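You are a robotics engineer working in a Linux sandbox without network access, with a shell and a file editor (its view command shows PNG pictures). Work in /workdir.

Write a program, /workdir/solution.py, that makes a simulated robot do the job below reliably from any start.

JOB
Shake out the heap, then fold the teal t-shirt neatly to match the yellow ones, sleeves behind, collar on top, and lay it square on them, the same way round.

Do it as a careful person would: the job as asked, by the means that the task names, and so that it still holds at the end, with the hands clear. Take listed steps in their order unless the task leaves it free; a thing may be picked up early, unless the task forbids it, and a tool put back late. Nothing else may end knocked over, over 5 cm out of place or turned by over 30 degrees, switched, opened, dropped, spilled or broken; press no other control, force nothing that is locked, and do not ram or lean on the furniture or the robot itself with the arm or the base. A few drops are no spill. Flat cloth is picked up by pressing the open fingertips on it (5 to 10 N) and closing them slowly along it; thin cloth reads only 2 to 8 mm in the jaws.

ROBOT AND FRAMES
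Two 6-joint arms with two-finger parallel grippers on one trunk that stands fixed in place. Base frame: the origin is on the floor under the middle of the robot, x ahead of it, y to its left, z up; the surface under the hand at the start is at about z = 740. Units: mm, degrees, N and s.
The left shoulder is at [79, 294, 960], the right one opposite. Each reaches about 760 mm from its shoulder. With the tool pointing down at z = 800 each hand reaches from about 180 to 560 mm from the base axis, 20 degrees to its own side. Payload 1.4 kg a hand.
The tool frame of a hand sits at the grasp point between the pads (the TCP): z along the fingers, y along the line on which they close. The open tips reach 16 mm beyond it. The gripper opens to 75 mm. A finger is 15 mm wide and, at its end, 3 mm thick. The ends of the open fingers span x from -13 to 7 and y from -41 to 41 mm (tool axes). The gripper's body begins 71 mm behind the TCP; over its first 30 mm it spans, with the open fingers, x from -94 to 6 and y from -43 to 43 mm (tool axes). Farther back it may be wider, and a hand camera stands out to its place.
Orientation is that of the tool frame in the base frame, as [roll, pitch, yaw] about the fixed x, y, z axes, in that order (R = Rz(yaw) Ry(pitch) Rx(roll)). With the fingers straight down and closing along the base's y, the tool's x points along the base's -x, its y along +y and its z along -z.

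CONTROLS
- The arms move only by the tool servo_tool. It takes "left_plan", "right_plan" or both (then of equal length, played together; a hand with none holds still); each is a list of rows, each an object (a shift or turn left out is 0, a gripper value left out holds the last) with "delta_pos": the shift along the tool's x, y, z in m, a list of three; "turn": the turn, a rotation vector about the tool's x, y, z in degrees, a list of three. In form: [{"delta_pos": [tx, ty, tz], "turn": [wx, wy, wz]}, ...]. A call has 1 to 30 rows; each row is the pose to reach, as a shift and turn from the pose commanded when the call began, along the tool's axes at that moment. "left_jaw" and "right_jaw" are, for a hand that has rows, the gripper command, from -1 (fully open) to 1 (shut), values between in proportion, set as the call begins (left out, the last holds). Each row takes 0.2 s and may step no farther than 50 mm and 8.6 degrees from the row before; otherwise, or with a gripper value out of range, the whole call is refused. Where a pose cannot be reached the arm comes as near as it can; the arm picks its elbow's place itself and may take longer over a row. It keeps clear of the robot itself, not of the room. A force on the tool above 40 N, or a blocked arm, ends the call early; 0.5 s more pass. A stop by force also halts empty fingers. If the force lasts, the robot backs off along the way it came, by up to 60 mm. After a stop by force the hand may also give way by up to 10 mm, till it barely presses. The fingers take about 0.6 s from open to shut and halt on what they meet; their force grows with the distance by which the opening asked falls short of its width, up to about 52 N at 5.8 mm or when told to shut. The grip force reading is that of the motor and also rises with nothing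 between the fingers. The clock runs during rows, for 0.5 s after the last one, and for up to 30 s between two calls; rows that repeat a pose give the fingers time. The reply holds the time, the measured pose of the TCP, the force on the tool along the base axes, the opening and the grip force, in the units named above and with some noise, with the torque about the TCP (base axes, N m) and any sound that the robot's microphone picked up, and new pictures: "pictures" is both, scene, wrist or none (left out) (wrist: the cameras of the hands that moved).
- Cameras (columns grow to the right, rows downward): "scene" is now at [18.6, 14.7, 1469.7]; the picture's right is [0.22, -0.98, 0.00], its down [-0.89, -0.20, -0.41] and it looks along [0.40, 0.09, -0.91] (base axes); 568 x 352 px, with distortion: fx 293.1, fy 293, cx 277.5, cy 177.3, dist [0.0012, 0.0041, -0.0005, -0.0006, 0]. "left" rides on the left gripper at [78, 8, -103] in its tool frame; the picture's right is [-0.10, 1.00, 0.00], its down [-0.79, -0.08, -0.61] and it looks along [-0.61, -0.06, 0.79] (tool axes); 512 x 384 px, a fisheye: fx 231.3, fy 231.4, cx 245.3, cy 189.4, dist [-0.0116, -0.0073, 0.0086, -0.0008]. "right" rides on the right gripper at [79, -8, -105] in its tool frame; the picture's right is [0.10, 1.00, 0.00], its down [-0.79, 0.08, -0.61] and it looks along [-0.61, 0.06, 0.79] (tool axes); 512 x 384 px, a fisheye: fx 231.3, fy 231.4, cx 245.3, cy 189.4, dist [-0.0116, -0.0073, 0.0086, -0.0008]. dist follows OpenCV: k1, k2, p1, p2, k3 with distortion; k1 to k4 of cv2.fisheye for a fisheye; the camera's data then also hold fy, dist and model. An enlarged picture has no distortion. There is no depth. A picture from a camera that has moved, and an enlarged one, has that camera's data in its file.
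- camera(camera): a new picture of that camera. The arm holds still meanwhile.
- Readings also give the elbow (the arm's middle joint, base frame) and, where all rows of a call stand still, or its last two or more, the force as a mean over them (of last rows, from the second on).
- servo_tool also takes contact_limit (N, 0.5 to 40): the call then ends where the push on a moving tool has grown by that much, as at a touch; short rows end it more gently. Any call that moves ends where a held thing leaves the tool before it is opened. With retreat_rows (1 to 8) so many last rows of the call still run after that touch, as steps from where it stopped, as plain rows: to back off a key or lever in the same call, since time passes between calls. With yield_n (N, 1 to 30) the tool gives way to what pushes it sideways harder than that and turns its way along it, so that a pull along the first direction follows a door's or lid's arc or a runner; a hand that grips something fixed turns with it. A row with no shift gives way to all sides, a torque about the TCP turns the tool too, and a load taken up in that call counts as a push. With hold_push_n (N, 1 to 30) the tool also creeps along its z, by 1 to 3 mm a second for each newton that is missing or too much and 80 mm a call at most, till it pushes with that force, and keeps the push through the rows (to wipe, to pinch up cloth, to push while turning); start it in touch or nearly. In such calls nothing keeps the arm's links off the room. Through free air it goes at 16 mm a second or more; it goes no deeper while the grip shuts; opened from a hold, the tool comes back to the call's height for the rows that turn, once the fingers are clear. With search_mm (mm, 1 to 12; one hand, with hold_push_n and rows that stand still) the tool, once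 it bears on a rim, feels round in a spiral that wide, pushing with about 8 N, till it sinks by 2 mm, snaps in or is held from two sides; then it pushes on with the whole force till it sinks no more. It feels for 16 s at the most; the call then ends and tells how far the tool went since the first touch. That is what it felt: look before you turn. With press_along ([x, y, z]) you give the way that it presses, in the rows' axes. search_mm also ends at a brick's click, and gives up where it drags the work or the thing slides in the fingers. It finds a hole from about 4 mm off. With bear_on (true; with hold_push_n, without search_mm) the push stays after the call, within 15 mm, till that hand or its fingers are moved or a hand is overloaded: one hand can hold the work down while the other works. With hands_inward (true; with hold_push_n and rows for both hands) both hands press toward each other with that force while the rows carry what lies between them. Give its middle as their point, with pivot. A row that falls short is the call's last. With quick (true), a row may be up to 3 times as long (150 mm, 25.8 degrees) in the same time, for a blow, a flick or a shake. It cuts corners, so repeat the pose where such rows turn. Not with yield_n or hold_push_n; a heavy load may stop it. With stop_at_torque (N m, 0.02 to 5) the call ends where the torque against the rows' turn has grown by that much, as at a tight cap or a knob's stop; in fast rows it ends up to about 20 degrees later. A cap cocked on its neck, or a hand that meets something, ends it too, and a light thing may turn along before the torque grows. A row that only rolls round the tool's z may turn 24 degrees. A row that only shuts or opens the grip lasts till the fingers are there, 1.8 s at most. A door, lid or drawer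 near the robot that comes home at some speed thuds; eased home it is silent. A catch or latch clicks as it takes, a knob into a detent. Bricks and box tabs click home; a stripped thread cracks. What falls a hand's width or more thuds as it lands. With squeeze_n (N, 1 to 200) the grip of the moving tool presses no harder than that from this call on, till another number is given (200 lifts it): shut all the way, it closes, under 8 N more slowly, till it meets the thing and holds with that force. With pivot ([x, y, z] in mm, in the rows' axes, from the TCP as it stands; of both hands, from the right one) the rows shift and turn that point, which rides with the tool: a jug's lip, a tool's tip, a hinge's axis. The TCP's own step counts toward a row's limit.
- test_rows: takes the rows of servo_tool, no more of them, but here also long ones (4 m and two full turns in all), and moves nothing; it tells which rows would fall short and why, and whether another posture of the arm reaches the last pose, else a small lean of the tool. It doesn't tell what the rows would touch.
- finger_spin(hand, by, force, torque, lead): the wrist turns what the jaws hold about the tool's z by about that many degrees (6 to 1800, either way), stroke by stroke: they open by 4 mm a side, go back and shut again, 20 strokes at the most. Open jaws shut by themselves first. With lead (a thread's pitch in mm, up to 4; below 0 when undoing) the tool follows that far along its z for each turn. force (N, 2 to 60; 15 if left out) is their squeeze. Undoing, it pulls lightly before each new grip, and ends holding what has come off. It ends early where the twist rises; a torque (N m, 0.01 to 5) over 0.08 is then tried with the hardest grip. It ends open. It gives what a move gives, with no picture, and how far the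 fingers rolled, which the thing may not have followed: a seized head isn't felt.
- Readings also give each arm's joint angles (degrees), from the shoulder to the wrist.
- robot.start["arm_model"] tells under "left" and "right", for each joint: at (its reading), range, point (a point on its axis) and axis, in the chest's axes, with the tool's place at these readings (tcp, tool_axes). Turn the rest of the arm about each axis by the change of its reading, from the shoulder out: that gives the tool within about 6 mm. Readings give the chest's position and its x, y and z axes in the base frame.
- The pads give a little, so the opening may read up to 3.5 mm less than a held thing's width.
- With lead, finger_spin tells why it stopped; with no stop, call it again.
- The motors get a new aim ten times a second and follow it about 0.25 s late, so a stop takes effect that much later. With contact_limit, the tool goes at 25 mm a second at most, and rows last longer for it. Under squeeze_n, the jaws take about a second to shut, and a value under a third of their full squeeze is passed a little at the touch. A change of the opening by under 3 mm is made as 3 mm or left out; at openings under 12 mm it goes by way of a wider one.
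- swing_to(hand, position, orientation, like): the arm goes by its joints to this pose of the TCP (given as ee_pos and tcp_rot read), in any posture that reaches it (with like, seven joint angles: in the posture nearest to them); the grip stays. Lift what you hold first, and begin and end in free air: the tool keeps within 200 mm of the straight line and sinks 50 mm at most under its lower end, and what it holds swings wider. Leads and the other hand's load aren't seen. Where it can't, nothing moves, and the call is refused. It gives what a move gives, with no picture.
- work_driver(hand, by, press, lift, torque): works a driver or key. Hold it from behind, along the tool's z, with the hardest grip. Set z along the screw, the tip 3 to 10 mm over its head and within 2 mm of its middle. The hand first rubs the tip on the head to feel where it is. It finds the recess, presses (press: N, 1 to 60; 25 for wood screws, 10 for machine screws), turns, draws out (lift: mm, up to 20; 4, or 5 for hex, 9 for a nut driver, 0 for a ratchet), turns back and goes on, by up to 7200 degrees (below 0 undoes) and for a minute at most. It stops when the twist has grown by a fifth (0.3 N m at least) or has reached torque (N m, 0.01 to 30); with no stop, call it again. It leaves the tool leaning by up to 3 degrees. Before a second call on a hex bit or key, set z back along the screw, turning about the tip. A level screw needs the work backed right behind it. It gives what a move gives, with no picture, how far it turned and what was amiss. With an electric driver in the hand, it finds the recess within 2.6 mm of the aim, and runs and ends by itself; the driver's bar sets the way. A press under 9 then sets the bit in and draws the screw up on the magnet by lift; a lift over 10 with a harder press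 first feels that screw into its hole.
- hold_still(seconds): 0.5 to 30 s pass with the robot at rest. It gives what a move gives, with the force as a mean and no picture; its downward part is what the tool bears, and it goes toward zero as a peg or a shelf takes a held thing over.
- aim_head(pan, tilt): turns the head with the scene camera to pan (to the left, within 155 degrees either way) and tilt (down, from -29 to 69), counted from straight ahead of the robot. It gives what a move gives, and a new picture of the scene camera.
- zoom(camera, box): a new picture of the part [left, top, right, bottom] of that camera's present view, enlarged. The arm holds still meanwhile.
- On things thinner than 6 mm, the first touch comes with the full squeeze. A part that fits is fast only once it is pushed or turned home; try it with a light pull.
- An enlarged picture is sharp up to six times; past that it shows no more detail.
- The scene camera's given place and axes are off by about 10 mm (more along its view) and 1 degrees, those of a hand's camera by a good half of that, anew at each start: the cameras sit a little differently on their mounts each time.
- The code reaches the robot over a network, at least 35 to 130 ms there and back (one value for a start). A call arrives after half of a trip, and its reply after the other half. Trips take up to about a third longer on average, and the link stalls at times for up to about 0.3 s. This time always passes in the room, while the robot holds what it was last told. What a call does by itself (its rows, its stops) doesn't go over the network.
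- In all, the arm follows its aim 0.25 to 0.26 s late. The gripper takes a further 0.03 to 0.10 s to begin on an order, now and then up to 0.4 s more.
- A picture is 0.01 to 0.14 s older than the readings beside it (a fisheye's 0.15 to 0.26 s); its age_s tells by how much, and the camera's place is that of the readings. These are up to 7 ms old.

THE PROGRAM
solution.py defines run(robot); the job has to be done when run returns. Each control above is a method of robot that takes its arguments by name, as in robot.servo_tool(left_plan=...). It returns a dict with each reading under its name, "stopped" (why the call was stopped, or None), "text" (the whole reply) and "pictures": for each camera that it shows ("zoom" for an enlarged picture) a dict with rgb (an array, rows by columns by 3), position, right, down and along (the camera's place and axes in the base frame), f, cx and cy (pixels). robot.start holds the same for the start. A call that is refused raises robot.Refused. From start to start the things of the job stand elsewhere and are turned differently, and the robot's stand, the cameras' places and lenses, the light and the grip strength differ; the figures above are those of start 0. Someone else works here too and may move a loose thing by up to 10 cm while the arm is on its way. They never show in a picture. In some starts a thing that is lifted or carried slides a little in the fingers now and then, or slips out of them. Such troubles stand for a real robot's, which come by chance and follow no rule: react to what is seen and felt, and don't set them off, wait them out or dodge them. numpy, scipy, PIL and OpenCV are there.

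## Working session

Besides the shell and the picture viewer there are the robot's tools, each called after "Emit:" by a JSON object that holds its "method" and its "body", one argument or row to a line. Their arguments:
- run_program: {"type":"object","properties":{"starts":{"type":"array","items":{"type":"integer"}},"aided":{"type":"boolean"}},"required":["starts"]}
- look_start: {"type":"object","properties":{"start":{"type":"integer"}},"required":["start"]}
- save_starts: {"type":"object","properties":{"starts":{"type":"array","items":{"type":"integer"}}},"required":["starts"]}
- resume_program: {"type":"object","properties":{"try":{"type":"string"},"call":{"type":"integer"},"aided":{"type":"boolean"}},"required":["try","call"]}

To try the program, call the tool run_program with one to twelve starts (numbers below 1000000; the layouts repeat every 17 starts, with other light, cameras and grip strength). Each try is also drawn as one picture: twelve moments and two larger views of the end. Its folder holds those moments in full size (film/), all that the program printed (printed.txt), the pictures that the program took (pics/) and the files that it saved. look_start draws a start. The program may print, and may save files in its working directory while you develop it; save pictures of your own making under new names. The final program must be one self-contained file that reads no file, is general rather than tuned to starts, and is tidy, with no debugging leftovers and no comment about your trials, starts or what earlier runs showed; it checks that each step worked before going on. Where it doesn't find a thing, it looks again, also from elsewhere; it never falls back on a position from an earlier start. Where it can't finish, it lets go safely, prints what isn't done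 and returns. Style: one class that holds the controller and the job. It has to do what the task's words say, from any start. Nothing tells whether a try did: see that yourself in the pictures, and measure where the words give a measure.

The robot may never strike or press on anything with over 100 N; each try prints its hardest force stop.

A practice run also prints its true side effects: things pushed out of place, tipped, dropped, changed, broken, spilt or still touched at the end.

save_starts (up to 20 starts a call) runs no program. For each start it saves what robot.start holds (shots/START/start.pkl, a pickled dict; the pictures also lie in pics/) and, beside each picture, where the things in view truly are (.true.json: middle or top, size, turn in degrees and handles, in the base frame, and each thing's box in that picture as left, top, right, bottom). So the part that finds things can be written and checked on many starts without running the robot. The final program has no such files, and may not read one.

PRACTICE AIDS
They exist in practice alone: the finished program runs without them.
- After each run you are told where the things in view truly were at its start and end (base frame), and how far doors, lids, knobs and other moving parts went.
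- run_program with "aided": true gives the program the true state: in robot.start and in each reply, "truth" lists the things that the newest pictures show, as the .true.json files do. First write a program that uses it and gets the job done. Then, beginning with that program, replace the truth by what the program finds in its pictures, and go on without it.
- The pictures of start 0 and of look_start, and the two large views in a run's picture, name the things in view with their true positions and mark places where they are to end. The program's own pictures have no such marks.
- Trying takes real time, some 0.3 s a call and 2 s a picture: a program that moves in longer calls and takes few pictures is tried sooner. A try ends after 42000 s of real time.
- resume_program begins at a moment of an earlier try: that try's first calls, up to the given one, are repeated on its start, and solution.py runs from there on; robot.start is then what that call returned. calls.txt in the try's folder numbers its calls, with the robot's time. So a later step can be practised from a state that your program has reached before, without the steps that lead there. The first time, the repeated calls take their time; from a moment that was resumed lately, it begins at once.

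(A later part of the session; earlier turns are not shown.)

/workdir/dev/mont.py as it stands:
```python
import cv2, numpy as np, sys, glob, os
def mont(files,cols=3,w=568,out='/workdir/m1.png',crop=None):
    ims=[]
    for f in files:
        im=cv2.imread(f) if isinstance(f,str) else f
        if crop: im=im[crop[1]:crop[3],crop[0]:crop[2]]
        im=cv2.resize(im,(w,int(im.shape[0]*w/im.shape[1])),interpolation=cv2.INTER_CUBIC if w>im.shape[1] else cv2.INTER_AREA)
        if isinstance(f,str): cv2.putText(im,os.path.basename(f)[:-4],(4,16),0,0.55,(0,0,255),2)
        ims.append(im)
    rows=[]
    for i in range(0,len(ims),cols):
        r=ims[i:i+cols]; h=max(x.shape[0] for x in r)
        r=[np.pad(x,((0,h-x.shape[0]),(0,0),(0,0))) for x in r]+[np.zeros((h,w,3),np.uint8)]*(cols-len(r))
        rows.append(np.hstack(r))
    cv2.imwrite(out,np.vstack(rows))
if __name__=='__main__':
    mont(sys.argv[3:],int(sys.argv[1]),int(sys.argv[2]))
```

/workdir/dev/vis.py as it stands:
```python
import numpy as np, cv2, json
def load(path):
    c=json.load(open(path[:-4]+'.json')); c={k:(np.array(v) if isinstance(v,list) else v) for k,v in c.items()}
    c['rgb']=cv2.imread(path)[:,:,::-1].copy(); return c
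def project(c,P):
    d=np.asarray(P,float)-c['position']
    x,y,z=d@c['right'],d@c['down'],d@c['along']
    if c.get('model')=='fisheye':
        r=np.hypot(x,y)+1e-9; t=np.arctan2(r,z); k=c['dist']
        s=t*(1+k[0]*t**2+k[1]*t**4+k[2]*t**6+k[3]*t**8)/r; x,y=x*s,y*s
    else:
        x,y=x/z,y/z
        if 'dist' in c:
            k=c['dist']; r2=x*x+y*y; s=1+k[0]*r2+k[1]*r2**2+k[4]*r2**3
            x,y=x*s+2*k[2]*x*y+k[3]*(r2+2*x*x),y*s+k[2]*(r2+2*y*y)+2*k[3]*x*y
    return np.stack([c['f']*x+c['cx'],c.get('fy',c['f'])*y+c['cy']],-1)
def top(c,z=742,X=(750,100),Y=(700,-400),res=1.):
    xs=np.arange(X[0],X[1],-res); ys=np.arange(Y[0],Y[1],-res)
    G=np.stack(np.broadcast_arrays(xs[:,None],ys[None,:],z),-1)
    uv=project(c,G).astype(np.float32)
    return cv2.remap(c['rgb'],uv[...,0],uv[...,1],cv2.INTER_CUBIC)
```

Emit:
{"method": "run_program", "body": {
  "starts": [0,1,2,3,5,7,9,10,12,13,15,16],
  "aided": true
}}

```text
start 0: the program ran to its end; ended at 60 s after 273 calls; force stops 0; side effects: none; picture: runs/007_start0/film.png
truly, at the start (base frame, mm): teal t-shirt middle [461.0, 77.0, 742.0], its own corners (two of the hem, then the upper outer ends) [[220.0, 230.0, 742.0], [239.0, -102.0, 742.0], [589.0, -169.0, 743.0], [561.0, 335.0, 743.0]], the middle of its top edge [663.0, 88.0, 742.0], 100% lying open; folded yellow t-shirt middle [441.0, 492.0, 771.0], turned -57.0 degrees; folded yellow t-shirt middle [448.0, 497.0, 750.0], turned -60.0 degrees
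truly, at the end (base frame, mm): teal t-shirt middle [461.0, 77.0, 742.0], its own corners (two of the hem, then the upper outer ends) [[220.0, 230.0, 742.0], [239.0, -102.0, 742.0], [589.0, -169.0, 743.0], [561.0, 335.0, 743.0]], the middle of its top edge [663.0, 88.0, 742.0], 100% lying open; folded yellow t-shirt middle [441.0, 492.0, 771.0], turned -57.0 degrees; folded yellow t-shirt middle [448.0, 497.0, 750.0], turned -60.0 degrees
d fall short: row 15, 16 (row 15: the arm would meet the other arm; short by 8.0 mm and 2.0 degrees; another posture of the arm reaches the last pose) dict_keys(['stopped', 'text', 'left hand would fall short', 'right hand would fall short', 'truth', 'pictures']) 34.308677673339844
left hand would fall short: row 13, 14, 15, 16, 17, 18, 19, 20 (row 13: the arm would meet the robot's body; short by 20.0 mm and 1.0 degrees; no clear posture reaches the last pose from here) dict_keys(['stopped', 'text', 'left hand would fall short', 'truth', 'pictures']) 34.620896339416504
every row is in reach dict_keys(['stopped', 'text', 'every row is in reach', 'truth', 'pictures']) 35.030027866363525
left hand would fall short: row 17 (row 17: the arm would meet the other arm; short by 10.0 mm and 3.0 degrees; no clear posture reaches the last pose from here; it does with the tool turned by [-9.0, 12.0, 3.0] degrees about the base axes)
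right hand would fall short: row 17 (row 17: the arm would meet the other arm; short by 10.0 mm and 1.0 degrees; no clear posture reaches the last pose from here; it does with the tool turned by [-19.0, 16.0, -17.0] degrees about the base axes) dict_keys(['stopped', 'text', 'left hand would fall short', 'right hand would fall short', 'truth', 'pictures']) 35.416401624679565
every row is in reach dict_keys(['stopped', 'text', 'every row is in reach', 'truth', 'pictures']) 35.74676036834717
right hand would fall short: row 20 (row 20: the arm would meet the robot's body; short by 14.0 mm and 1.0 degrees; no clear posture reaches the last pose from here) dict_keys(['stopped', 'text', 'right hand would fall short', 'truth', 'pictures']) 113.99634838104248
left hand would fall short: row 17, 18, 19, 20 (row 17: the arm would meet the robot's body; short by 10.0 mm and 2.0 degrees; no clear posture reaches the last pose from here) dict_keys(['stopped', 'text', 'left hand would fall short', 'truth', 'pictures']) 114.22561049461365
right hand would fall short: row 15, 16, 17, 18, 19, 20 (row 15: the arm would meet the robot's body; short by 11.0 mm and 0.0 degrees; no clear posture reaches the last pose from here) dict_keys(['stopped', 'text', 'right hand would fall short', 'truth', 'pictures']) 114.44998335838318
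every row is in reach dict_keys(['stopped', 'text', 'every row is in reach', 'truth', 'pictures']) 114.63065814971924
every row is in reach dict_keys(['stopped', 'text', 'every row is in reach', 'truth', 'pictures']) 114.82692909240723

start 1: the program ran to its end; ended at 21 s after 12 calls; force stops 0; side effects: none; picture: runs/007_start1/film.png
truly, at the start (base frame, mm): teal t-shirt middle [412.0, 133.0, 742.0], its own corners (two of the hem, then the upper outer ends) [[165.0, 276.0, 742.0], [197.0, -55.0, 742.0], [550.0, -108.0, 743.0], [502.0, 395.0, 743.0]], the middle of its top edge [614.0, 152.0, 742.0], 100% lying open; folded yellow t-shirt middle [306.0, 492.0, 771.0], turned -72.0 degrees; folded yellow t-shirt middle [315.0, 505.0, 750.0], turned -75.0 degrees
truly, at the end (base frame, mm): teal t-shirt middle [412.0, 133.0, 742.0], its own corners (two of the hem, then the upper outer ends) [[165.0, 276.0, 742.0], [197.0, -55.0, 742.0], [550.0, -108.0, 743.0], [502.0, 395.0, 743.0]], the middle of its top edge [614.0, 152.0, 742.0], 100% lying open; folded yellow t-shirt middle [306.0, 492.0, 771.0], turned -72.0 degrees; folded yellow t-shirt middle [315.0, 505.0, 750.0], turned -75.0 degrees; tea towel middle [-95.0, 699.0, 913.0], its own corners [[82.0, 602.0, 911.0], [80.0, 607.0, 913.0], [74.0, 605.0, 914.0], [69.0, 604.0, 916.0]], 27% lying open
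tips t=14.9 real=22 stop=None
   l p=[299.1 153.5 830.9] d=[-0.9  3.5  0.9] dr=[1.  0.6 1. ] F=[-0.3, 0.7, 2.4] w=0.0 g=39.7
   r p=[ 297.  -154.4  831.4] d=[-3.  -4.4  1.4] dr=[-1.   0.8 -1.1] F=[-0.7, -0.4, 2.3] w=0.0 g=34.0 
tips t=16.8 real=26 stop=None
   l p=[485.1 171.4 838.1] d=[5.1 1.4 8.1] dr=[ 0.7 -0.8  0.6] F=[0.2, -0.8, 1.0] w=0.0 g=39.9
   r p=[ 481.2 -170.5  838.5] d=[ 1.2 -0.5  8.5] dr=[-0.7 -0.5 -0.2] F=[-0.1, 1.0, 1.3] w=0.0 g=33.7

start 2: the program ran to its end; ended at 21 s after 12 calls; force stops 0; side effects: none; picture: runs/007_start2/film.png
truly, at the start (base frame, mm): teal t-shirt middle [449.0, -44.0, 742.0], its own corners (two of the hem, then the upper outer ends) [[263.0, 172.0, 742.0], [184.0, -151.0, 742.0], [500.0, -317.0, 743.0], [620.0, 173.0, 743.0]], the middle of its top edge [646.0, -93.0, 742.0], 100% lying open; folded yellow t-shirt middle [455.0, 437.0, 771.0], turned -103.0 degrees; folded yellow t-shirt middle [466.0, 438.0, 750.0], turned -106.0 degrees
truly, at the end (base frame, mm): teal t-shirt middle [449.0, -44.0, 742.0], its own corners (two of the hem, then the upper outer ends) [[263.0, 172.0, 742.0], [184.0, -151.0, 742.0], [500.0, -317.0, 743.0], [620.0, 173.0, 743.0]], the middle of its top edge [646.0, -93.0, 742.0], 100% lying open; tea towel middle [154.0, 703.0, 913.0], its own corners [[286.0, 550.0, 911.0], [286.0, 555.0, 913.0], [279.0, 555.0, 914.0], [274.0, 557.0, 916.0]], 27% lying open; folded yellow t-shirt middle [455.0, 437.0, 771.0], turned -103.0 degrees; folded yellow t-shirt middle [466.0, 438.0, 750.0], turned -106.0 degrees; top kitchen unit drawer middle [37.0, 814.0, 787.0], slid to 0.0 (shut 0.0, open 475.0)
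truly, parts that move: top kitchen unit drawer slides from 0 (shut) to 475 (open) mm: 0 at the start, 0 to 0 on the way, 0 at the end
tips t=14.7 real=22 stop=None
   l p=[295.7 155.2 833.1] d=[-4.3  5.2  3.1] dr=[1.3 1.4 1.3] F=[0.8, 0.8, 0.9] w=0.0 g=42.5
   r p=[ 296.5 -154.8  831.3] d=[-3.5 -4.8  1.3] dr=[-0.9  1.1 -1. ] F=[0.1, -0.3, 1.6] w=0.0 g=42.7 
tips t=16.6 real=26 stop=None
   l p=[483.2 169.3 837.4] d=[ 3.2 -0.7  7.4] dr=[ 0.8 -0.7  0.4] F=[-0.2, -0.7, 2.5] w=0.0 g=42.2
   r p=[ 482.8 -170.9  838.5] d=[ 2.8 -0.9  8.5] dr=[-0.6 -0.8 -0.6] F=[-0.6, 0.4, 2.4] w=0.0 g=42.1

start 3: the program ran to its end; ended at 20 s after 12 calls; force stops 0; side effects: none; picture: runs/007_start3/film.png
truly, at the start (base frame, mm): teal t-shirt middle [427.0, 3.0, 742.0], its own corners (two of the hem, then the upper outer ends) [[237.0, 215.0, 742.0], [165.0, -110.0, 742.0], [485.0, -268.0, 743.0], [594.0, 224.0, 743.0]], the middle of its top edge [625.0, -41.0, 742.0], 100% lying open; folded yellow t-shirt middle [530.0, 452.0, 771.0], turned -88.0 degrees; folded yellow t-shirt middle [542.0, 461.0, 750.0], turned -91.0 degrees
truly, at the end (base frame, mm): teal t-shirt middle [427.0, 3.0, 742.0], its own corners (two of the hem, then the upper outer ends) [[237.0, 215.0, 742.0], [165.0, -110.0, 742.0], [485.0, -268.0, 743.0], [594.0, 224.0, 743.0]], the middle of its top edge [625.0, -41.0, 742.0], 100% lying open; tea towel middle [122.0, 718.0, 913.0], its own corners [[258.0, 568.0, 911.0], [257.0, 573.0, 913.0], [251.0, 574.0, 914.0], [246.0, 575.0, 916.0]], 27% lying open; folded yellow t-shirt middle [530.0, 452.0, 771.0], turned -88.0 degrees; folded yellow t-shirt middle [542.0, 461.0, 750.0], turned -91.0 degrees; door middle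 [503.0, -913.0, 999.0], turned to 0.0 degrees (shut 0.0, open 100.0)
truly, parts that move: door turns from 0 (shut) to 100 (open) degrees: 0 at the start, 0 to 0 on the way, 0 at the end; blender speed dial turns from 0 (shut) to 120 (open) degrees: 0 at the start, 0 to 0 on the way, 0 at the end
tips t=14.1 real=22 stop=None
   l p=[294.8 154.9 831.8] d=[-5.2  4.9  1.8] dr=[1.2 1.3 1.2] F=[0.1, 1.5, 2.7] w=0.0 g=40.8
   r p=[ 298.9 -154.5  832.3] d=[-1.1 -4.5  2.3] dr=[-1.1  1.1 -1.2] F=[0.7, -1.1, 2.4] w=0.0 g=40.3 
tips t=15.9 real=26 stop=None
   l p=[485.4 170.3 839.6] d=[5.4 0.3 9.6] dr=[ 0.8 -0.8  0.6] F=[-0.3, -0.6, 1.5] w=0.0 g=40.5
   r p=[ 481.2 -170.9  839.8] d=[ 1.2 -0.9  9.8] dr=[-0.5 -0.5 -0.3] F=[-0.3, 1.0, 2.4] w=0.0 g=41.2

start 5: the program ran to its end; ended at 22 s after 12 calls; force stops 0; side effects: none; picture: runs/007_start5/film.png
truly, at the start (base frame, mm): teal t-shirt middle [427.0, 78.0, 742.0], its own corners (two of the hem, then the upper outer ends) [[221.0, 275.0, 742.0], [174.0, -54.0, 742.0], [505.0, -188.0, 743.0], [575.0, 312.0, 743.0]], the middle of its top edge [628.0, 50.0, 742.0], 100% lying open; folded yellow t-shirt middle [433.0, 500.0, 771.0], turned -110.0 degrees; folded yellow t-shirt middle [443.0, 500.0, 750.0], turned -113.0 degrees
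truly, at the end (base frame, mm): teal t-shirt middle [427.0, 78.0, 742.0], its own corners (two of the hem, then the upper outer ends) [[221.0, 275.0, 742.0], [174.0, -54.0, 742.0], [505.0, -188.0, 743.0], [575.0, 312.0, 743.0]], the middle of its top edge [628.0, 50.0, 742.0], 100% lying open; folded yellow t-shirt middle [433.0, 500.0, 771.0], turned -110.0 degrees; folded yellow t-shirt middle [443.0, 500.0, 750.0], turned -113.0 degrees
tips t=15.2 real=20 stop=None
   l p=[297.1 156.2 830.8] d=[-2.9  6.2  0.8] dr=[1.2 1.3 0.9] F=[0.4, 1.1, 2.1] w=0.0 g=42.3
   r p=[ 297.8 -153.3  834.6] d=[-2.2 -3.3  4.6] dr=[-1.3  1.3 -0.9] F=[1.3, -1.8, 1.2] w=0.0 g=40.6 
tips t=17.2 real=25 stop=None
   l p=[481.  168.5 836.7] d=[ 1.  -1.5  6.7] dr=[ 0.7 -0.6  0.2] F=[-0.4, -0.5, 2.2] w=0.0 g=42.6
   r p=[ 485.  -167.6  838.7] d=[5.  2.4 8.7] dr=[-0.8 -0.9 -0.1] F=[-0.5, 0.7, 2.2] w=0.0 g=40.5

start 7: the program ran to its end; ended at 21 s after 12 calls; force stops 0; side effects: none; picture: runs/007_start7/film.png
truly, at the start (base frame, mm): teal t-shirt middle [480.0, 156.0, 742.0], its own corners (two of the hem, then the upper outer ends) [[244.0, 317.0, 742.0], [252.0, -16.0, 742.0], [600.0, -93.0, 743.0], [588.0, 411.0, 743.0]], the middle of its top edge [682.0, 161.0, 742.0], 100% lying open; folded yellow t-shirt middle [379.0, 601.0, 771.0], turned -84.0 degrees; folded yellow t-shirt middle [389.0, 606.0, 750.0], turned -87.0 degrees
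truly, at the end (base frame, mm): teal t-shirt middle [480.0, 156.0, 742.0], its own corners (two of the hem, then the upper outer ends) [[244.0, 317.0, 742.0], [252.0, -16.0, 742.0], [600.0, -93.0, 743.0], [588.0, 411.0, 743.0]], the middle of its top edge [682.0, 161.0, 742.0], 100% lying open; folded yellow t-shirt middle [379.0, 601.0, 771.0], turned -84.0 degrees; folded yellow t-shirt middle [389.0, 606.0, 750.0], turned -87.0 degrees; tea towel middle [-37.0, 743.0, 913.0], its own corners [[137.0, 640.0, 911.0], [135.0, 644.0, 913.0], [128.0, 643.0, 914.0], [123.0, 643.0, 916.0]], 27% lying open
tips t=14.9 real=22 stop=None
   l p=[295.6 153.9 831.8] d=[-4.4  3.9  1.8] dr=[1.3 1.5 1.3] F=[1.3, 1.7, 1.3] w=0.0 g=43.0
   r p=[ 293.9 -155.5  831.4] d=[-6.1 -5.5  1.4] dr=[-1.4  1.5 -1.2] F=[0.2, -1.6, 2.9] w=0.0 g=37.0 
tips t=16.8 real=26 stop=None
   l p=[483.4 168.1 838.8] d=[ 3.4 -1.9  8.8] dr=[ 0.6 -0.7  0.3] F=[-0.8, -0.5, 2.9] w=0.0 g=42.6
   r p=[ 481.1 -171.5  837.9] d=[ 1.1 -1.5  7.9] dr=[-0.8 -0.4 -0.5] F=[0.4, 1.0, 2.1] w=0.0 g=37.6

start 9: the program ran to its end; ended at 21 s after 12 calls; force stops 0; side effects: none; picture: runs/007_start9/film.png
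truly, at the start (base frame, mm): teal t-shirt middle [451.0, -39.0, 742.0], its own corners (two of the hem, then the upper outer ends) [[243.0, 156.0, 742.0], [200.0, -174.0, 742.0], [532.0, -304.0, 743.0], [598.0, 196.0, 743.0]], the middle of its top edge [652.0, -65.0, 742.0], 100% lying open; folded yellow t-shirt middle [499.0, 355.0, 771.0], turned -112.0 degrees; folded yellow t-shirt middle [508.0, 354.0, 750.0], turned -115.0 degrees
truly, at the end (base frame, mm): teal t-shirt middle [451.0, -39.0, 742.0], its own corners (two of the hem, then the upper outer ends) [[243.0, 156.0, 742.0], [200.0, -174.0, 742.0], [532.0, -304.0, 743.0], [598.0, 196.0, 743.0]], the middle of its top edge [652.0, -65.0, 742.0], 100% lying open; tea towel middle [89.0, 612.0, 913.0], its own corners [[242.0, 480.0, 911.0], [240.0, 485.0, 913.0], [234.0, 484.0, 914.0], [229.0, 485.0, 916.0]], 27% lying open; folded yellow t-shirt middle [499.0, 355.0, 771.0], turned -112.0 degrees; folded yellow t-shirt middle [508.0, 354.0, 750.0], turned -115.0 degrees; blender middle [183.0, 915.0, 985.0], turned -6.0 degrees; washing basket middle [576.0, 742.0, 782.0], turned -96.0 degrees; top kitchen unit drawer middle [-43.0, 705.0, 787.0], slid to 0.0 (shut 0.0, open 475.0)
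truly, parts that move: top kitchen unit drawer slides from 0 (shut) to 475 (open) mm: 0 at the start, 0 to 0 on the way, 0 at the end; blender speed dial turns from 0 (shut) to 120 (open) degrees: 0 at the start, 0 to 0 on the way, 0 at the end
tips t=15.0 real=21 stop=None
   l p=[297.6 154.8 832.7] d=[-2.4  4.8  2.7] dr=[1.1 0.5 1.2] F=[-0.3, 0.1, 3.0] w=0.0 g=38.3
   r p=[ 299.7 -156.4  831.8] d=[-0.3 -6.4  1.8] dr=[-1.   0.3 -1.3] F=[0.6, -1.2, 2.6] w=0.0 g=41.9 
tips t=17.0 real=25 stop=None
   l p=[481.8 170.8 839. ] d=[1.8 0.8 9. ] dr=[ 0.8 -0.9  0.6] F=[-0.6, -0.6, 1.3] w=0.0 g=38.9
   r p=[ 484.4 -170.   839. ] d=[ 4.4 -0.   9. ] dr=[-0.8 -0.9 -0.5] F=[-0.5, 1.3, 1.5] w=0.0 g=41.8

start 10: the program ran to its end; ended at 21 s after 12 calls; force stops 0; side effects: none; picture: runs/007_start10/film.png
truly, at the start (base frame, mm): teal t-shirt middle [436.0, -10.0, 742.0], its own corners (two of the hem, then the upper outer ends) [[247.0, 204.0, 742.0], [173.0, -121.0, 742.0], [491.0, -281.0, 743.0], [604.0, 211.0, 743.0]], the middle of its top edge [633.0, -55.0, 742.0], 100% lying open; folded yellow t-shirt middle [529.0, 467.0, 771.0], turned -120.0 degrees; folded yellow t-shirt middle [539.0, 465.0, 750.0], turned -122.0 degrees
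truly, at the end (base frame, mm): teal t-shirt middle [436.0, -10.0, 742.0], its own corners (two of the hem, then the upper outer ends) [[247.0, 204.0, 742.0], [173.0, -121.0, 742.0], [491.0, -281.0, 743.0], [604.0, 211.0, 743.0]], the middle of its top edge [633.0, -55.0, 742.0], 100% lying open; tea towel middle [154.0, 720.0, 913.0], its own corners [[291.0, 571.0, 911.0], [290.0, 576.0, 913.0], [283.0, 576.0, 914.0], [279.0, 578.0, 916.0]], 27% lying open; folded yellow t-shirt middle [529.0, 467.0, 771.0], turned -120.0 degrees; folded yellow t-shirt middle [539.0, 465.0, 750.0], turned -122.0 degrees; top kitchen unit drawer middle [35.0, 829.0, 787.0], slid to 0.0 (shut 0.0, open 475.0)
truly, parts that move: top kitchen unit drawer slides from 0 (shut) to 475 (open) mm: 0 at the start, 0 to 0 on the way, 0 at the end
tips t=14.7 real=22 stop=None
   l p=[295.  154.3 832.4] d=[-5.   4.3  2.4] dr=[1.4 1.3 0.9] F=[0.3, 0.6, 2.2] w=0.0 g=41.0
   r p=[ 295.8 -156.1  830.9] d=[-4.2 -6.1  0.9] dr=[-1.5  1.4 -1.3] F=[0.5, -1.6, 2.2] w=0.0 g=42.1 
tips t=16.7 real=27 stop=None
   l p=[482.2 171.2 839.3] d=[2.2 1.2 9.3] dr=[ 0.9 -0.7  0.2] F=[-0.1, -0.1, 1.7] w=0.0 g=41.4
   r p=[ 481.6 -171.6  837.8] d=[ 1.6 -1.6  7.8] dr=[-0.8 -0.7 -0.5] F=[0.0, 0.8, 2.7] w=0.0 g=41.6

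start 12: the program ran to its end; ended at 21 s after 12 calls; force stops 0; side effects: none; picture: runs/007_start12/film.png
truly, at the start (base frame, mm): teal t-shirt middle [465.0, 142.0, 742.0], its own corners (two of the hem, then the upper outer ends) [[199.0, 245.0, 742.0], [282.0, -77.0, 742.0], [639.0, -74.0, 743.0], [513.0, 414.0, 743.0]], the middle of its top edge [661.0, 192.0, 742.0], 100% lying open; folded yellow t-shirt middle [307.0, 538.0, 771.0], turned -44.0 degrees; folded yellow t-shirt middle [311.0, 545.0, 750.0], turned -47.0 degrees
truly, at the end (base frame, mm): teal t-shirt middle [465.0, 142.0, 742.0], its own corners (two of the hem, then the upper outer ends) [[199.0, 245.0, 742.0], [282.0, -77.0, 742.0], [639.0, -74.0, 743.0], [513.0, 414.0, 743.0]], the middle of its top edge [661.0, 192.0, 742.0], 100% lying open; folded yellow t-shirt middle [307.0, 538.0, 771.0], turned -44.0 degrees; folded yellow t-shirt middle [311.0, 545.0, 750.0], turned -47.0 degrees
tips t=14.7 real=22 stop=None
   l p=[297.8 155.7 831.9] d=[-2.2  5.7  1.9] dr=[1.2 1.1 1.2] F=[0.3, 0.6, 1.2] w=0.0 g=38.0
   r p=[ 297.9 -156.   832.2] d=[-2.1 -6.   2.2] dr=[-1.1  1.3 -1.2] F=[-0.2, -1.0, 1.8] w=0.0 g=34.6 
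tips t=16.5 real=26 stop=None
   l p=[483.6 170.5 837.9] d=[3.6 0.5 7.9] dr=[ 0.8 -0.8  0.5] F=[-0.2, -0.8, 2.4] w=0.0 g=39.0
   r p=[ 483.3 -170.9  839.7] d=[ 3.3 -0.9  9.7] dr=[-0.7 -0.4 -0.4] F=[0.6, 0.0, 2.8] w=0.0 g=35.5

start 13: the program ran to its end; ended at 22 s after 12 calls; force stops 0; side effects: none; picture: runs/007_start13/film.png
truly, at the start (base frame, mm): teal t-shirt middle [432.0, 109.0, 742.0], its own corners (two of the hem, then the upper outer ends) [[181.0, 243.0, 742.0], [224.0, -87.0, 742.0], [579.0, -127.0, 743.0], [513.0, 374.0, 743.0]], the middle of its top edge [633.0, 135.0, 742.0], 100% lying open; folded yellow t-shirt middle [245.0, 500.0, 771.0], turned -70.0 degrees; folded yellow t-shirt middle [253.0, 514.0, 750.0], turned -73.0 degrees
truly, at the end (base frame, mm): teal t-shirt middle [432.0, 109.0, 742.0], its own corners (two of the hem, then the upper outer ends) [[181.0, 243.0, 742.0], [224.0, -87.0, 742.0], [579.0, -127.0, 743.0], [513.0, 374.0, 743.0]], the middle of its top edge [633.0, 135.0, 742.0], 100% lying open; folded yellow t-shirt middle [245.0, 500.0, 771.0], turned -70.0 degrees; folded yellow t-shirt middle [253.0, 514.0, 750.0], turned -73.0 degrees; washing basket middle [299.0, 889.0, 782.0], turned -80.0 degrees; tea towel middle [-134.0, 629.0, 913.0], its own corners [[50.0, 544.0, 911.0], [47.0, 549.0, 913.0], [41.0, 547.0, 914.0], [36.0, 546.0, 916.0]], 27% lying open
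tips t=15.5 real=22 stop=None
   l p=[296.8 155.3 831.9] d=[-3.2  5.3  1.9] dr=[1.2 1.2 1. ] F=[1.0, 0.0, 2.0] w=0.0 g=34.9
   r p=[ 295.9 -157.   831.9] d=[-4.1 -7.   1.9] dr=[-1.3  1.3 -1. ] F=[0.2, -1.3, 2.5] w=0.0 g=35.0 
tips t=17.5 real=26 stop=None
   l p=[484.6 171.7 839.5] d=[4.6 1.7 9.5] dr=[ 0.6 -0.9  0.5] F=[-0.5, -0.7, 3.0] w=0.0 g=35.1
   r p=[ 484.1 -169.9  836.4] d=[4.1 0.1 6.4] dr=[-0.8 -0.7 -0.4] F=[-0.5, -0.1, 1.9] w=0.0 g=35.5

start 15: the program ran to its end; ended at 21 s after 12 calls; force stops 0; side effects: none; picture: runs/007_start15/film.png
truly, at the start (base frame, mm): teal t-shirt middle [464.0, 23.0, 742.0], its own corners (two of the hem, then the upper outer ends) [[255.0, 218.0, 742.0], [213.0, -113.0, 742.0], [546.0, -242.0, 743.0], [609.0, 259.0, 743.0]], the middle of its top edge [665.0, -3.0, 742.0], 100% lying open; folded yellow t-shirt middle [525.0, 418.0, 771.0], turned -89.0 degrees; folded yellow t-shirt middle [537.0, 426.0, 750.0], turned -91.0 degrees
truly, at the end (base frame, mm): teal t-shirt middle [464.0, 23.0, 742.0], its own corners (two of the hem, then the upper outer ends) [[255.0, 218.0, 742.0], [213.0, -113.0, 742.0], [546.0, -242.0, 743.0], [609.0, 259.0, 743.0]], the middle of its top edge [665.0, -3.0, 742.0], 100% lying open; tea towel middle [63.0, 673.0, 913.0], its own corners [[219.0, 546.0, 911.0], [218.0, 551.0, 913.0], [211.0, 550.0, 914.0], [206.0, 551.0, 916.0]], 27% lying open; folded yellow t-shirt middle [525.0, 418.0, 771.0], turned -89.0 degrees; folded yellow t-shirt middle [537.0, 426.0, 750.0], turned -91.0 degrees
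truly, parts that move: blender speed dial turns from 0 (shut) to 120 (open) degrees: 0 at the start, 0 to 0 on the way, 0 at the end
tips t=14.5 real=20 stop=None
   l p=[295.7 155.1 832.8] d=[-4.3  5.1  2.8] dr=[1.3 1.3 1.2] F=[1.2, 0.5, 1.7] w=0.0 g=39.4
   r p=[ 295.4 -156.   829.4] d=[-4.6 -6.  -0.6] dr=[-1.3  1.5 -1.1] F=[0.1, -0.9, 2.4] w=0.0 g=39.4 
tips t=16.4 real=24 stop=None
   l p=[481.3 170.8 838. ] d=[1.3 0.8 8. ] dr=[ 0.8 -0.5  0.6] F=[-0.5, -0.1, 1.2] w=0.0 g=39.5
   r p=[ 482.2 -170.7  837.2] d=[ 2.2 -0.7  7.2] dr=[-0.9 -0.5 -0.5] F=[0.5, 0.1, 1.5] w=0.0 g=39.2

start 16: the program ran to its end; ended at 21 s after 12 calls; force stops 0; side effects: none; picture: runs/007_start16/film.png
truly, at the start (base frame, mm): teal t-shirt middle [322.0, -147.0, 772.0], its own corners (two of the hem, then the upper outer ends) [[244.0, -135.0, 741.0], [316.0, -141.0, 741.0], [350.0, -253.0, 741.0], [284.0, -60.0, 741.0]], the middle of its top edge [400.0, -186.0, 745.0], 20% lying open; folded yellow t-shirt middle [566.0, 278.0, 771.0], turned -81.0 degrees
truly, at the end (base frame, mm): teal t-shirt middle [327.0, -144.0, 770.0], its own corners (two of the hem, then the upper outer ends) [[243.0, -136.0, 741.0], [317.0, -142.0, 741.0], [351.0, -253.0, 741.0], [284.0, -60.0, 741.0]], the middle of its top edge [401.0, -188.0, 744.0], 21% lying open; tea towel middle [123.0, 664.0, 913.0], its own corners [[262.0, 518.0, 911.0], [262.0, 523.0, 913.0], [255.0, 524.0, 914.0], [250.0, 525.0, 916.0]], 27% lying open; folded yellow t-shirt middle [566.0, 278.0, 771.0], turned -81.0 degrees; top kitchen unit drawer middle [1.0, 770.0, 787.0], slid to 0.0 (shut 0.0, open 475.0); folded yellow t-shirt middle [576.0, 285.0, 750.0], turned -84.0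 degrees
truly, parts that move: top kitchen unit drawer slides from 0 (shut) to 475 (open) mm: 0 at the start, 0 to 0 on the way, 0 at the end
tips t=14.9 real=24 stop=None
   l p=[297.3 155.7 832.6] d=[-2.7  5.7  2.6] dr=[1.1 1.2 0.9] F=[-0.3, 0.7, 2.4] w=0.0 g=36.6
   r p=[ 297.9 -155.1  833.1] d=[-2.1 -5.1  3.1] dr=[-1.2  0.9 -1. ] F=[0.1, -1.1, 1.4] w=0.0 g=40.0 
tips t=16.9 real=42 stop=None
   l p=[483.4 171.1 837.2] d=[3.4 1.1 7.2] dr=[ 0.7 -0.7  0.2] F=[0.7, -1.5, 1.9] w=0.0 g=36.1
   r p=[ 485.2 -172.1  840.2] d=[ 5.2 -2.1 10.2] dr=[-0.8 -1.3 -0.4] F=[-0.4, 0.9, 2.6] w=0.0 g=39.9
```

```bash
cd /workdir; ls runs/007_start9 runs/007_start9/pics | tr '\n' ' '; python3 dev/mont.py 3 568 runs/007_start9/pics/00{2,3,4,5,6}_scene.png runs/007_start9/pics/*zoom.png runs/007_start16/pics/003_scene.png
```

```text
runs/007_start9: calls.txt data.pkl film film.png pics printed.txt solution.py  runs/007_start9/pics: 000_left.json 000_left.png 000_right.json 000_right.png 000_scene.json 000_scene.png 002_scene.json 002_scene.png 003_scene.json 003_scene.png 004_scene.json 004_scene.png 005_scene.json 005_scene.png 006_scene.json 006_scene.png 007_zoom.json 007_zoom.png 008_left.json 008_left.png 008_right.json 008_right.png 009_zoom.json 009_zoom.png 010_left.json 010_left.png 010_right.json 010_right.png 012_zoom.json 012_zoom.png 
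```

View /workdir/m1.png

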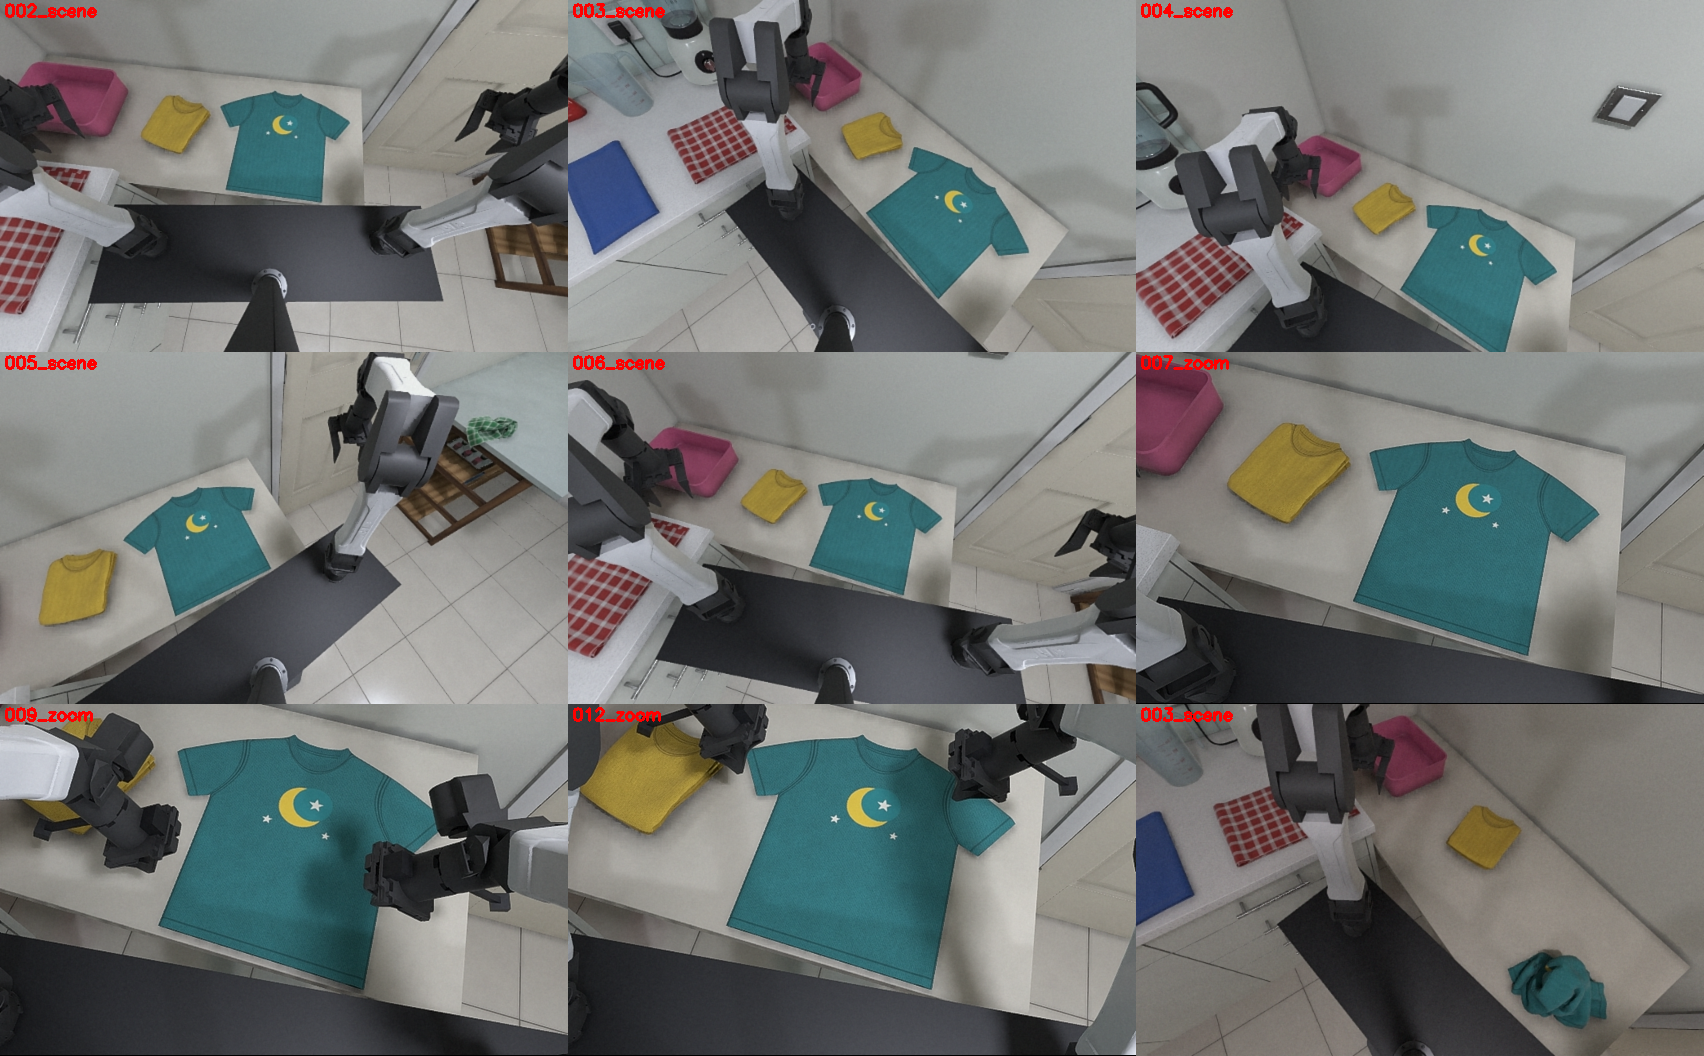

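```bash
cd /workdir/dev && cat > cal1.py <<'EOF'
from vis import *
import pickle, glob
from scipy.optimize import least_squares
from scipy.spatial.transform import Rotation as Rot
np.set_printoptions(suppress=True,precision=1,linewidth=200)
def teal(rgb):
    f=cv2.GaussianBlur(rgb.astype(np.float32),(0,0),0.7)+4
    return ((f[...,1]+f[...,2])/2-f[...,0])/(f.sum(-1)/3)
def rays(c,uv):
    x=(uv[:,0]-c['cx'])/c['f']; y=(uv[:,1]-c['cy'])/c.get('fy',c['f'])
    if c.get('model')=='fisheye':
        r=np.hypot(x,y); t=r.copy(); k=c['dist']
        for _ in range(8): t=r/(1+k[0]*t**2+k[1]*t**4+k[2]*t**6+k[3]*t**8)
        return np.stack([x/r*np.sin(t),y/r*np.sin(t),np.cos(t)],1)
    if 'dist' in c:
        p=cv2.undistortPoints(np.stack([x,y],1)[:,None].astype(np.float64),np.eye(3),np.array(c['dist'],float))[:,0]; x,y=p.T
    return np.stack([x,y,1+0*x],1)
def axes(c): return np.stack([c['right'],c['down'],c['along']],1)
def fix(c,e):
    A=axes(c); B=A@Rot.from_rotvec(e[:3],degrees=True).as_matrix()
    return dict(c,position=c['position']+A@e[3:6],right=B[:,0],down=B[:,1],along=B[:,2])
def hit(c,d,z=742):
    w=d@axes(c).T; return (c['position']+w*((z-c['position'][2])/w[:,2])[:,None])[:,:2]
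def contour(c,wrist=False):
    im=cv2.resize(c['rgb'],None,fx=3,fy=3,interpolation=cv2.INTER_LINEAR).astype(np.float32)
    t=teal(im); m=(t>0.35).astype(np.uint8)
    n,l,st,_=cv2.connectedComponentsWithStats(m); m=(l==1+st[1:,4].argmax()).astype(np.uint8)
    cs=max(cv2.findContours(m,0,1)[0],key=len)[:,0].astype(float)
    g=cv2.GaussianBlur(m.astype(np.float32),(0,0),4); gy,gx=np.gradient(g); i=cs.astype(int)
    nrm=-np.stack([gx[i[:,1],i[:,0]],gy[i[:,1],i[:,0]]],1); nrm/=np.linalg.norm(nrm,axis=1)[:,None]+1e-9
    s=np.arange(-6,12,.5); P=(cs[:,None]+nrm[:,None]*s[None,:,None]).astype(np.float32)
    pr=cv2.remap(im[...,0],P[...,0],P[...,1],1)
    ok=(pr[:,-1]>pr[:,0]+45)&(cs.min(1)>15)&(cs[:,0]<im.shape[1]-15)&(cs[:,1]<im.shape[0]-15)
    k=np.gradient(pr,axis=1)**2; off=(k*s).sum(1)/(k.sum(1)+1e-9)
    return ((cs+nrm*off[:,None]+.5)/3-.5)[ok][::5]
H0=np.array([[0,166.5],[263,167],[250,205],[338,259],[348,252],[408,140],[437,64],[448,54],[437,28],[434,0.]])
def poly(H): return np.vstack([H,H[-2::-1]*[1,-1]])
def dist(P,V):
    A=V; B=np.roll(V,-1,0); D=B-A
    t=np.clip(((P[:,None]-A)*D).sum(-1)/(D*D).sum(-1),0,1); E=P[:,None]-A-t[...,None]*D
    d=np.linalg.norm(E,axis=-1); j=d.argmin(1); i=np.arange(len(P))
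    return d[i,j]*np.sign(D[j,0]*E[i,j,1]-D[j,1]*E[i,j,0])
def frame(t):
    q=np.array(t['own_corners']+[t['neck']])[:,:2]; p=np.array([[0,166.5],[0,-166.5],[346,-252.3],[346,252.3],[434,0]])
    U,_,Vt=np.linalg.svd((q-q.mean(0)).T@(p-p.mean(0))); R=U@Vt
    return q.mean(0)-R@p.mean(0),R
if __name__=='__main__':
    S={}
    for s in [0,1,2,3,5,7,9,10,12,13,15]:
        D=pickle.load(open(f'../runs/007_start{s}/data.pkl','rb')); o,R=frame(D['start']['truth'][0])
        V=[list(v['pictures'].values())[0] for v in D['views']]
        S[s]=(D,o,R,[(c,rays(c,contour(c))) for c in V])
    def res(e,s,H):
        D,o,R,V=S[s]; return np.concatenate([dist((hit(fix(c,e),d)-o)@R,poly(H)) for c,d in V])
    H=H0.copy(); E={s:np.zeros(6) for s in S}
    for it in range(2):
        for s in S: E[s]=least_squares(res,E[s],args=(s,H),loss='soft_l1',x_scale=[1,1,1,10,10,10]).x
        P=np.vstack([(hit(fix(c,E[s]),d)-S[s][1])@S[s][2] for s in S for c,d in S[s][3]])[::4]
        H=least_squares(lambda x:np.r_[dist(P,poly(x.reshape(-1,2))),.3*(x-H0.ravel())],H.ravel(),loss='soft_l1').x.reshape(-1,2); H[-1,1]=0
    print(H.tolist().__repr__()[:0],np.round(H,1).tolist())
    for s in S:
        print(s,np.round(E[s],2).tolist(),'f',S[s][3][0][0]['f'],'res',np.median(np.abs(res(E[s],s,H))).round(2))
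        D,o,R,V=S[s]
        for w,_ in D['tips']:
            for h in ('left','right'):
                c=w['pictures'][h]; d=rays(c,contour(c))
                r=least_squares(lambda e:dist((hit(fix(c,e),d)-o)@R,poly(H)),np.zeros(6),loss='soft_l1',x_scale=[1,1,1,10,10,10]); e=r.x
                c2=fix(c,e); Rt=Rot.from_euler('xyz',w[h+'_tcp_rot'],degrees=True).as_matrix(); tip=np.array(w[h+'_ee_pos'])+Rt@[0,0,16]
                tip2=c2['position']+axes(c2)@axes(c).T@(tip-c['position'])
                if s<6: print('    ',h[0],'rot(tool)',Rt.T@axes(c)@e[:3],'tip err(base)',tip2-tip,'res',np.median(np.abs(r.fun)).round(2))
    pickle.dump((E,H),open('calib_true.pkl','wb'))
EOF
time python3 cal1.py
```

```text
 [[-0.3, 166.5], [262.6, 166.6], [247.8, 203.9], [336.7, 259.9], [348.1, 250.5], [400.2, 159.1], [437.5, 66.2], [449.0, 54.3], [437.9, 36.8], [432.6, 0.0]]
0 [1.03, 0.72, -0.96, 12.84, -7.83, 18.75] f 293.1 res 0.35
     l rot(tool) [ 0.8  0.2 -2.5] tip err(base) [ 4.8 17.6 16.9] res 0.27
     r rot(tool) [-1.7  2.4 -0.8] tip err(base) [ 2.2 11.3  9.9] res 0.55
     l rot(tool) [-0.3 -0.9 -1.5] tip err(base) [ 6.7 14.8 10.6] res 0.62
     r rot(tool) [-0.  -0.4  0. ] tip err(base) [0.3 5.6 8.7] res 4.6
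1 [0.13, -0.31, 0.58, -3.97, -10.31, 2.63] f 255.4 res 0.32
     l rot(tool) [ 0.3  0.2 -1. ] tip err(base) [ -4.3 -10.    4.8] res 0.64
     r rot(tool) [-0.2 -0.8 -0.2] tip err(base) [ 4.8 -3.7  8. ] res 2.21
     l rot(tool) [-0.1 -1.6  0.9] tip err(base) [ 7.4 -7.7 10. ] res 0.7
     r rot(tool) [ 0.3 -0.1  0.1] tip err(base) [ 0.1 10.1 -2.6] res 13.86
2 [-0.62, -0.53, 0.31, -3.78, -0.24, 19.64] f 250.1 res 0.33
     l rot(tool) [1.  0.1 0.8] tip err(base) [-3.6 -0.4  1.4] res 9.47
     r rot(tool) [-0.5  0.3 -1.6] tip err(base) [ 3.8 -0.9 13.9] res 0.12
     l rot(tool) [-0.7  0.1 -0.5] tip err(base) [-2.5 -3.2  2.8] res 10.63
     r rot(tool) [ 0.1 -0.2 -2.1] tip err(base) [3.  2.2 9.9] res 0.93
3 [-0.88, -0.12, -0.24, -1.59, -7.5, -4.35] f 265.6 res 0.35
     l rot(tool) [ 0.4  0.7 -2.7] tip err(base) [-1.3 -3.3  8.2] res 0.16
     r rot(tool) [-0.2  0.9  2.5] tip err(base) [-1.5 -8.4  6.6] res 0.34
     l rot(tool) [-0.6 -0.1 -1.6] tip err(base) [ 1.3 -8.1  4.8] res 0.36
     r rot(tool) [0.9 0.1 1.7] tip err(base) [ 0.1 -4.2  3.9] res 0.64
5 [-0.74, 0.81, 0.11, -2.44, -0.43, -0.56] f 284.3 res 0.35
     l rot(tool) [-0.4  1.3  3.4] tip err(base) [ 3.4 -8.3  3.6] res 0.64
     r rot(tool) [-1.  -1.9 -1.2] tip err(base) [ 6.7  3.6 15.1] res 0.27
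     l rot(tool) [-1.3  0.1  5.3] tip err(base) [ 8.6 -6.8  5.6] res 0.37
     r rot(tool) [0. 0. 0.] tip err(base) [ 0.  0. -0.] res 19.8
7 [-0.56, 0.81, -1.25, 0.32, 0.99, -11.34] f 243.5 res 0.37
9 [-0.83, 1.27, -0.46, 7.25, -4.79, 1.7] f 218.8 res 0.43
10 [-0.26, -0.31, 0.92, -0.09, 8.22, -19.88] f 250.2 res 0.38
12 [0.38, 0.81, -0.21, -4.44, -7.36, 4.39] f 234.2 res 0.39
13 [-0.32, 0.54, -0.83, 15.96, -1.51, 2.95] f 265.5 res 0.36
15 [-0.46, 0.84, 0.76, 4.86, -5.23, 4.45] f 237.0 res 0.34
real	0m14.506s
user	0m16.948s
sys	0m1.156s
```

```bash
cd /workdir/dev && cat > cal2.py <<'EOF'
from cal1 import *
E,H=pickle.load(open('calib_true.pkl','rb'))
DD={s:pickle.load(open(f'../runs/007_start{s}/data.pkl','rb')) for s in E}
def rim(pl):
    x0,x1,y,z=pl[:4]; out=[]
    for a,b,n in [((x1,-y),(x1,y),(1,0)),((x0,-y),(x0,y),(-1,0)),((x0,y),(x1,y),(0,1)),((x0,-y),(x1,-y),(0,-1))]:
        k=int(np.linalg.norm(np.subtract(a,b))/8) if 0 else (90 if n[0] else 30)
        P=np.linspace(a,b,k+2)[1:-1]; out.append(np.c_[P,np.full(k,z),np.tile(n,(k,1)),np.zeros(k)])
    return np.vstack(out)
def edges(c,M,w):
    uv=project(c,M[:,:3]); T=np.cross(M[:,3:],[0,0,1]); t=project(c,M[:,:3]+T)-uv; t/=np.linalg.norm(t,axis=1)[:,None]
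    n=np.stack([t[:,1],-t[:,0]],1); n*=np.sign(((project(c,M[:,:3]+M[:,3:])-uv)*n).sum(1))[:,None]
    g=cv2.GaussianBlur(c['rgb'][...,1].astype(np.float32),(0,0),.7); s=np.arange(-w-3,w+3.1,.25)
    P=(uv[:,None]+n[:,None]*s[None,:,None]).astype(np.float32)
    pr=cv2.remap(g,P[...,0],P[...,1],cv2.INTER_CUBIC,borderMode=cv2.BORDER_REPLICATE)
    d=(pr[:,16:-8]-pr[:,8:-16]); ins=pr[:,:-24]; outs=pr[:,24:]
    sc=d*(outs>1.5*ins+10); j=sc.argmax(1); i=np.arange(len(M))
    Q=uv+n*s[12+j][:,None]; ok=(sc[i,j]>15)&(Q.min(1)>5)&(Q[:,0]<562)&(Q[:,1]<346)&(j>0)&(j<sc.shape[1]-1)
    return np.nonzero(ok)[0],Q[ok],n[ok]
def views(s,idx): return [list(DD[s]['views'][i]['pictures'].values())[0] for i in idx]
pl=np.array([-70,150,410,895.])
for w in (16,6,3,2):
    O=[(fix(c,E[s]),)+edges(fix(c,E[s]),rim(pl),w) for s in E for c in views(s,range(5))]
    r=least_squares(lambda p:np.concatenate([((project(c,rim(p)[i,:3])-Q)*n).sum(1) for c,i,Q,n in O]),pl,loss='cauchy',f_scale=w/8); pl=r.x; print(pl,np.median(np.abs(r.fun)))
G=np.array([[x,y,742] for x in (250,450,650) for y in (-200,100,500)],float)
for idx in ([0],[0,1,3],[0,1,2,3,4]):
    errs=[]
    for s in E:
        V=views(s,idx); e=np.zeros(6); M=rim(pl)
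        for w in (16,6,2):
            O=[(c,)+edges(fix(c,e),M,w) for c in V]
            e=least_squares(lambda e:np.concatenate([((project(fix(c,e),M[i,:3])-Q)*n).sum(1) for c,i,Q,n in O]+[.3*e/[1,1,1,10,10,15]]),e,loss='cauchy',f_scale=w/6,x_scale=[1,1,1,10,10,10]).x
        c=views(s,[4])[0]; err=hit(fix(c,e),rays(c,project(fix(c,E[s]),G)))-G[:,:2]; errs.append(np.abs(err).max())
    print(idx,np.round(errs,1))
EOF
time python3 cal2.py
```

```text
[-78.5 163.7 433.5 857.1] 0.18937316047337618
[-78.5 163.5 433.6 857.1] 0.18169505823080323
[-78.6 163.6 433.9 856.6] 0.23807323624260107
[-78.6 163.6 434.1 856.5] 0.2460068313235938
[0] [52.7  1.4  2.   1.3  4.2  2.8  1.1  1.4  2.2  0.6  0.7]
[0, 1, 3] [1.5 3.  3.6 1.5 1.2 1.1 0.8 0.9 3.9 1.1 3.3]
[0, 1, 2, 3, 4] [1.  3.4 4.1 1.3 1.4 2.  1.9 0.3 3.2 1.3 3.1]
real	0m2.700s
user	0m2.773s
sys	0m0.082s
```

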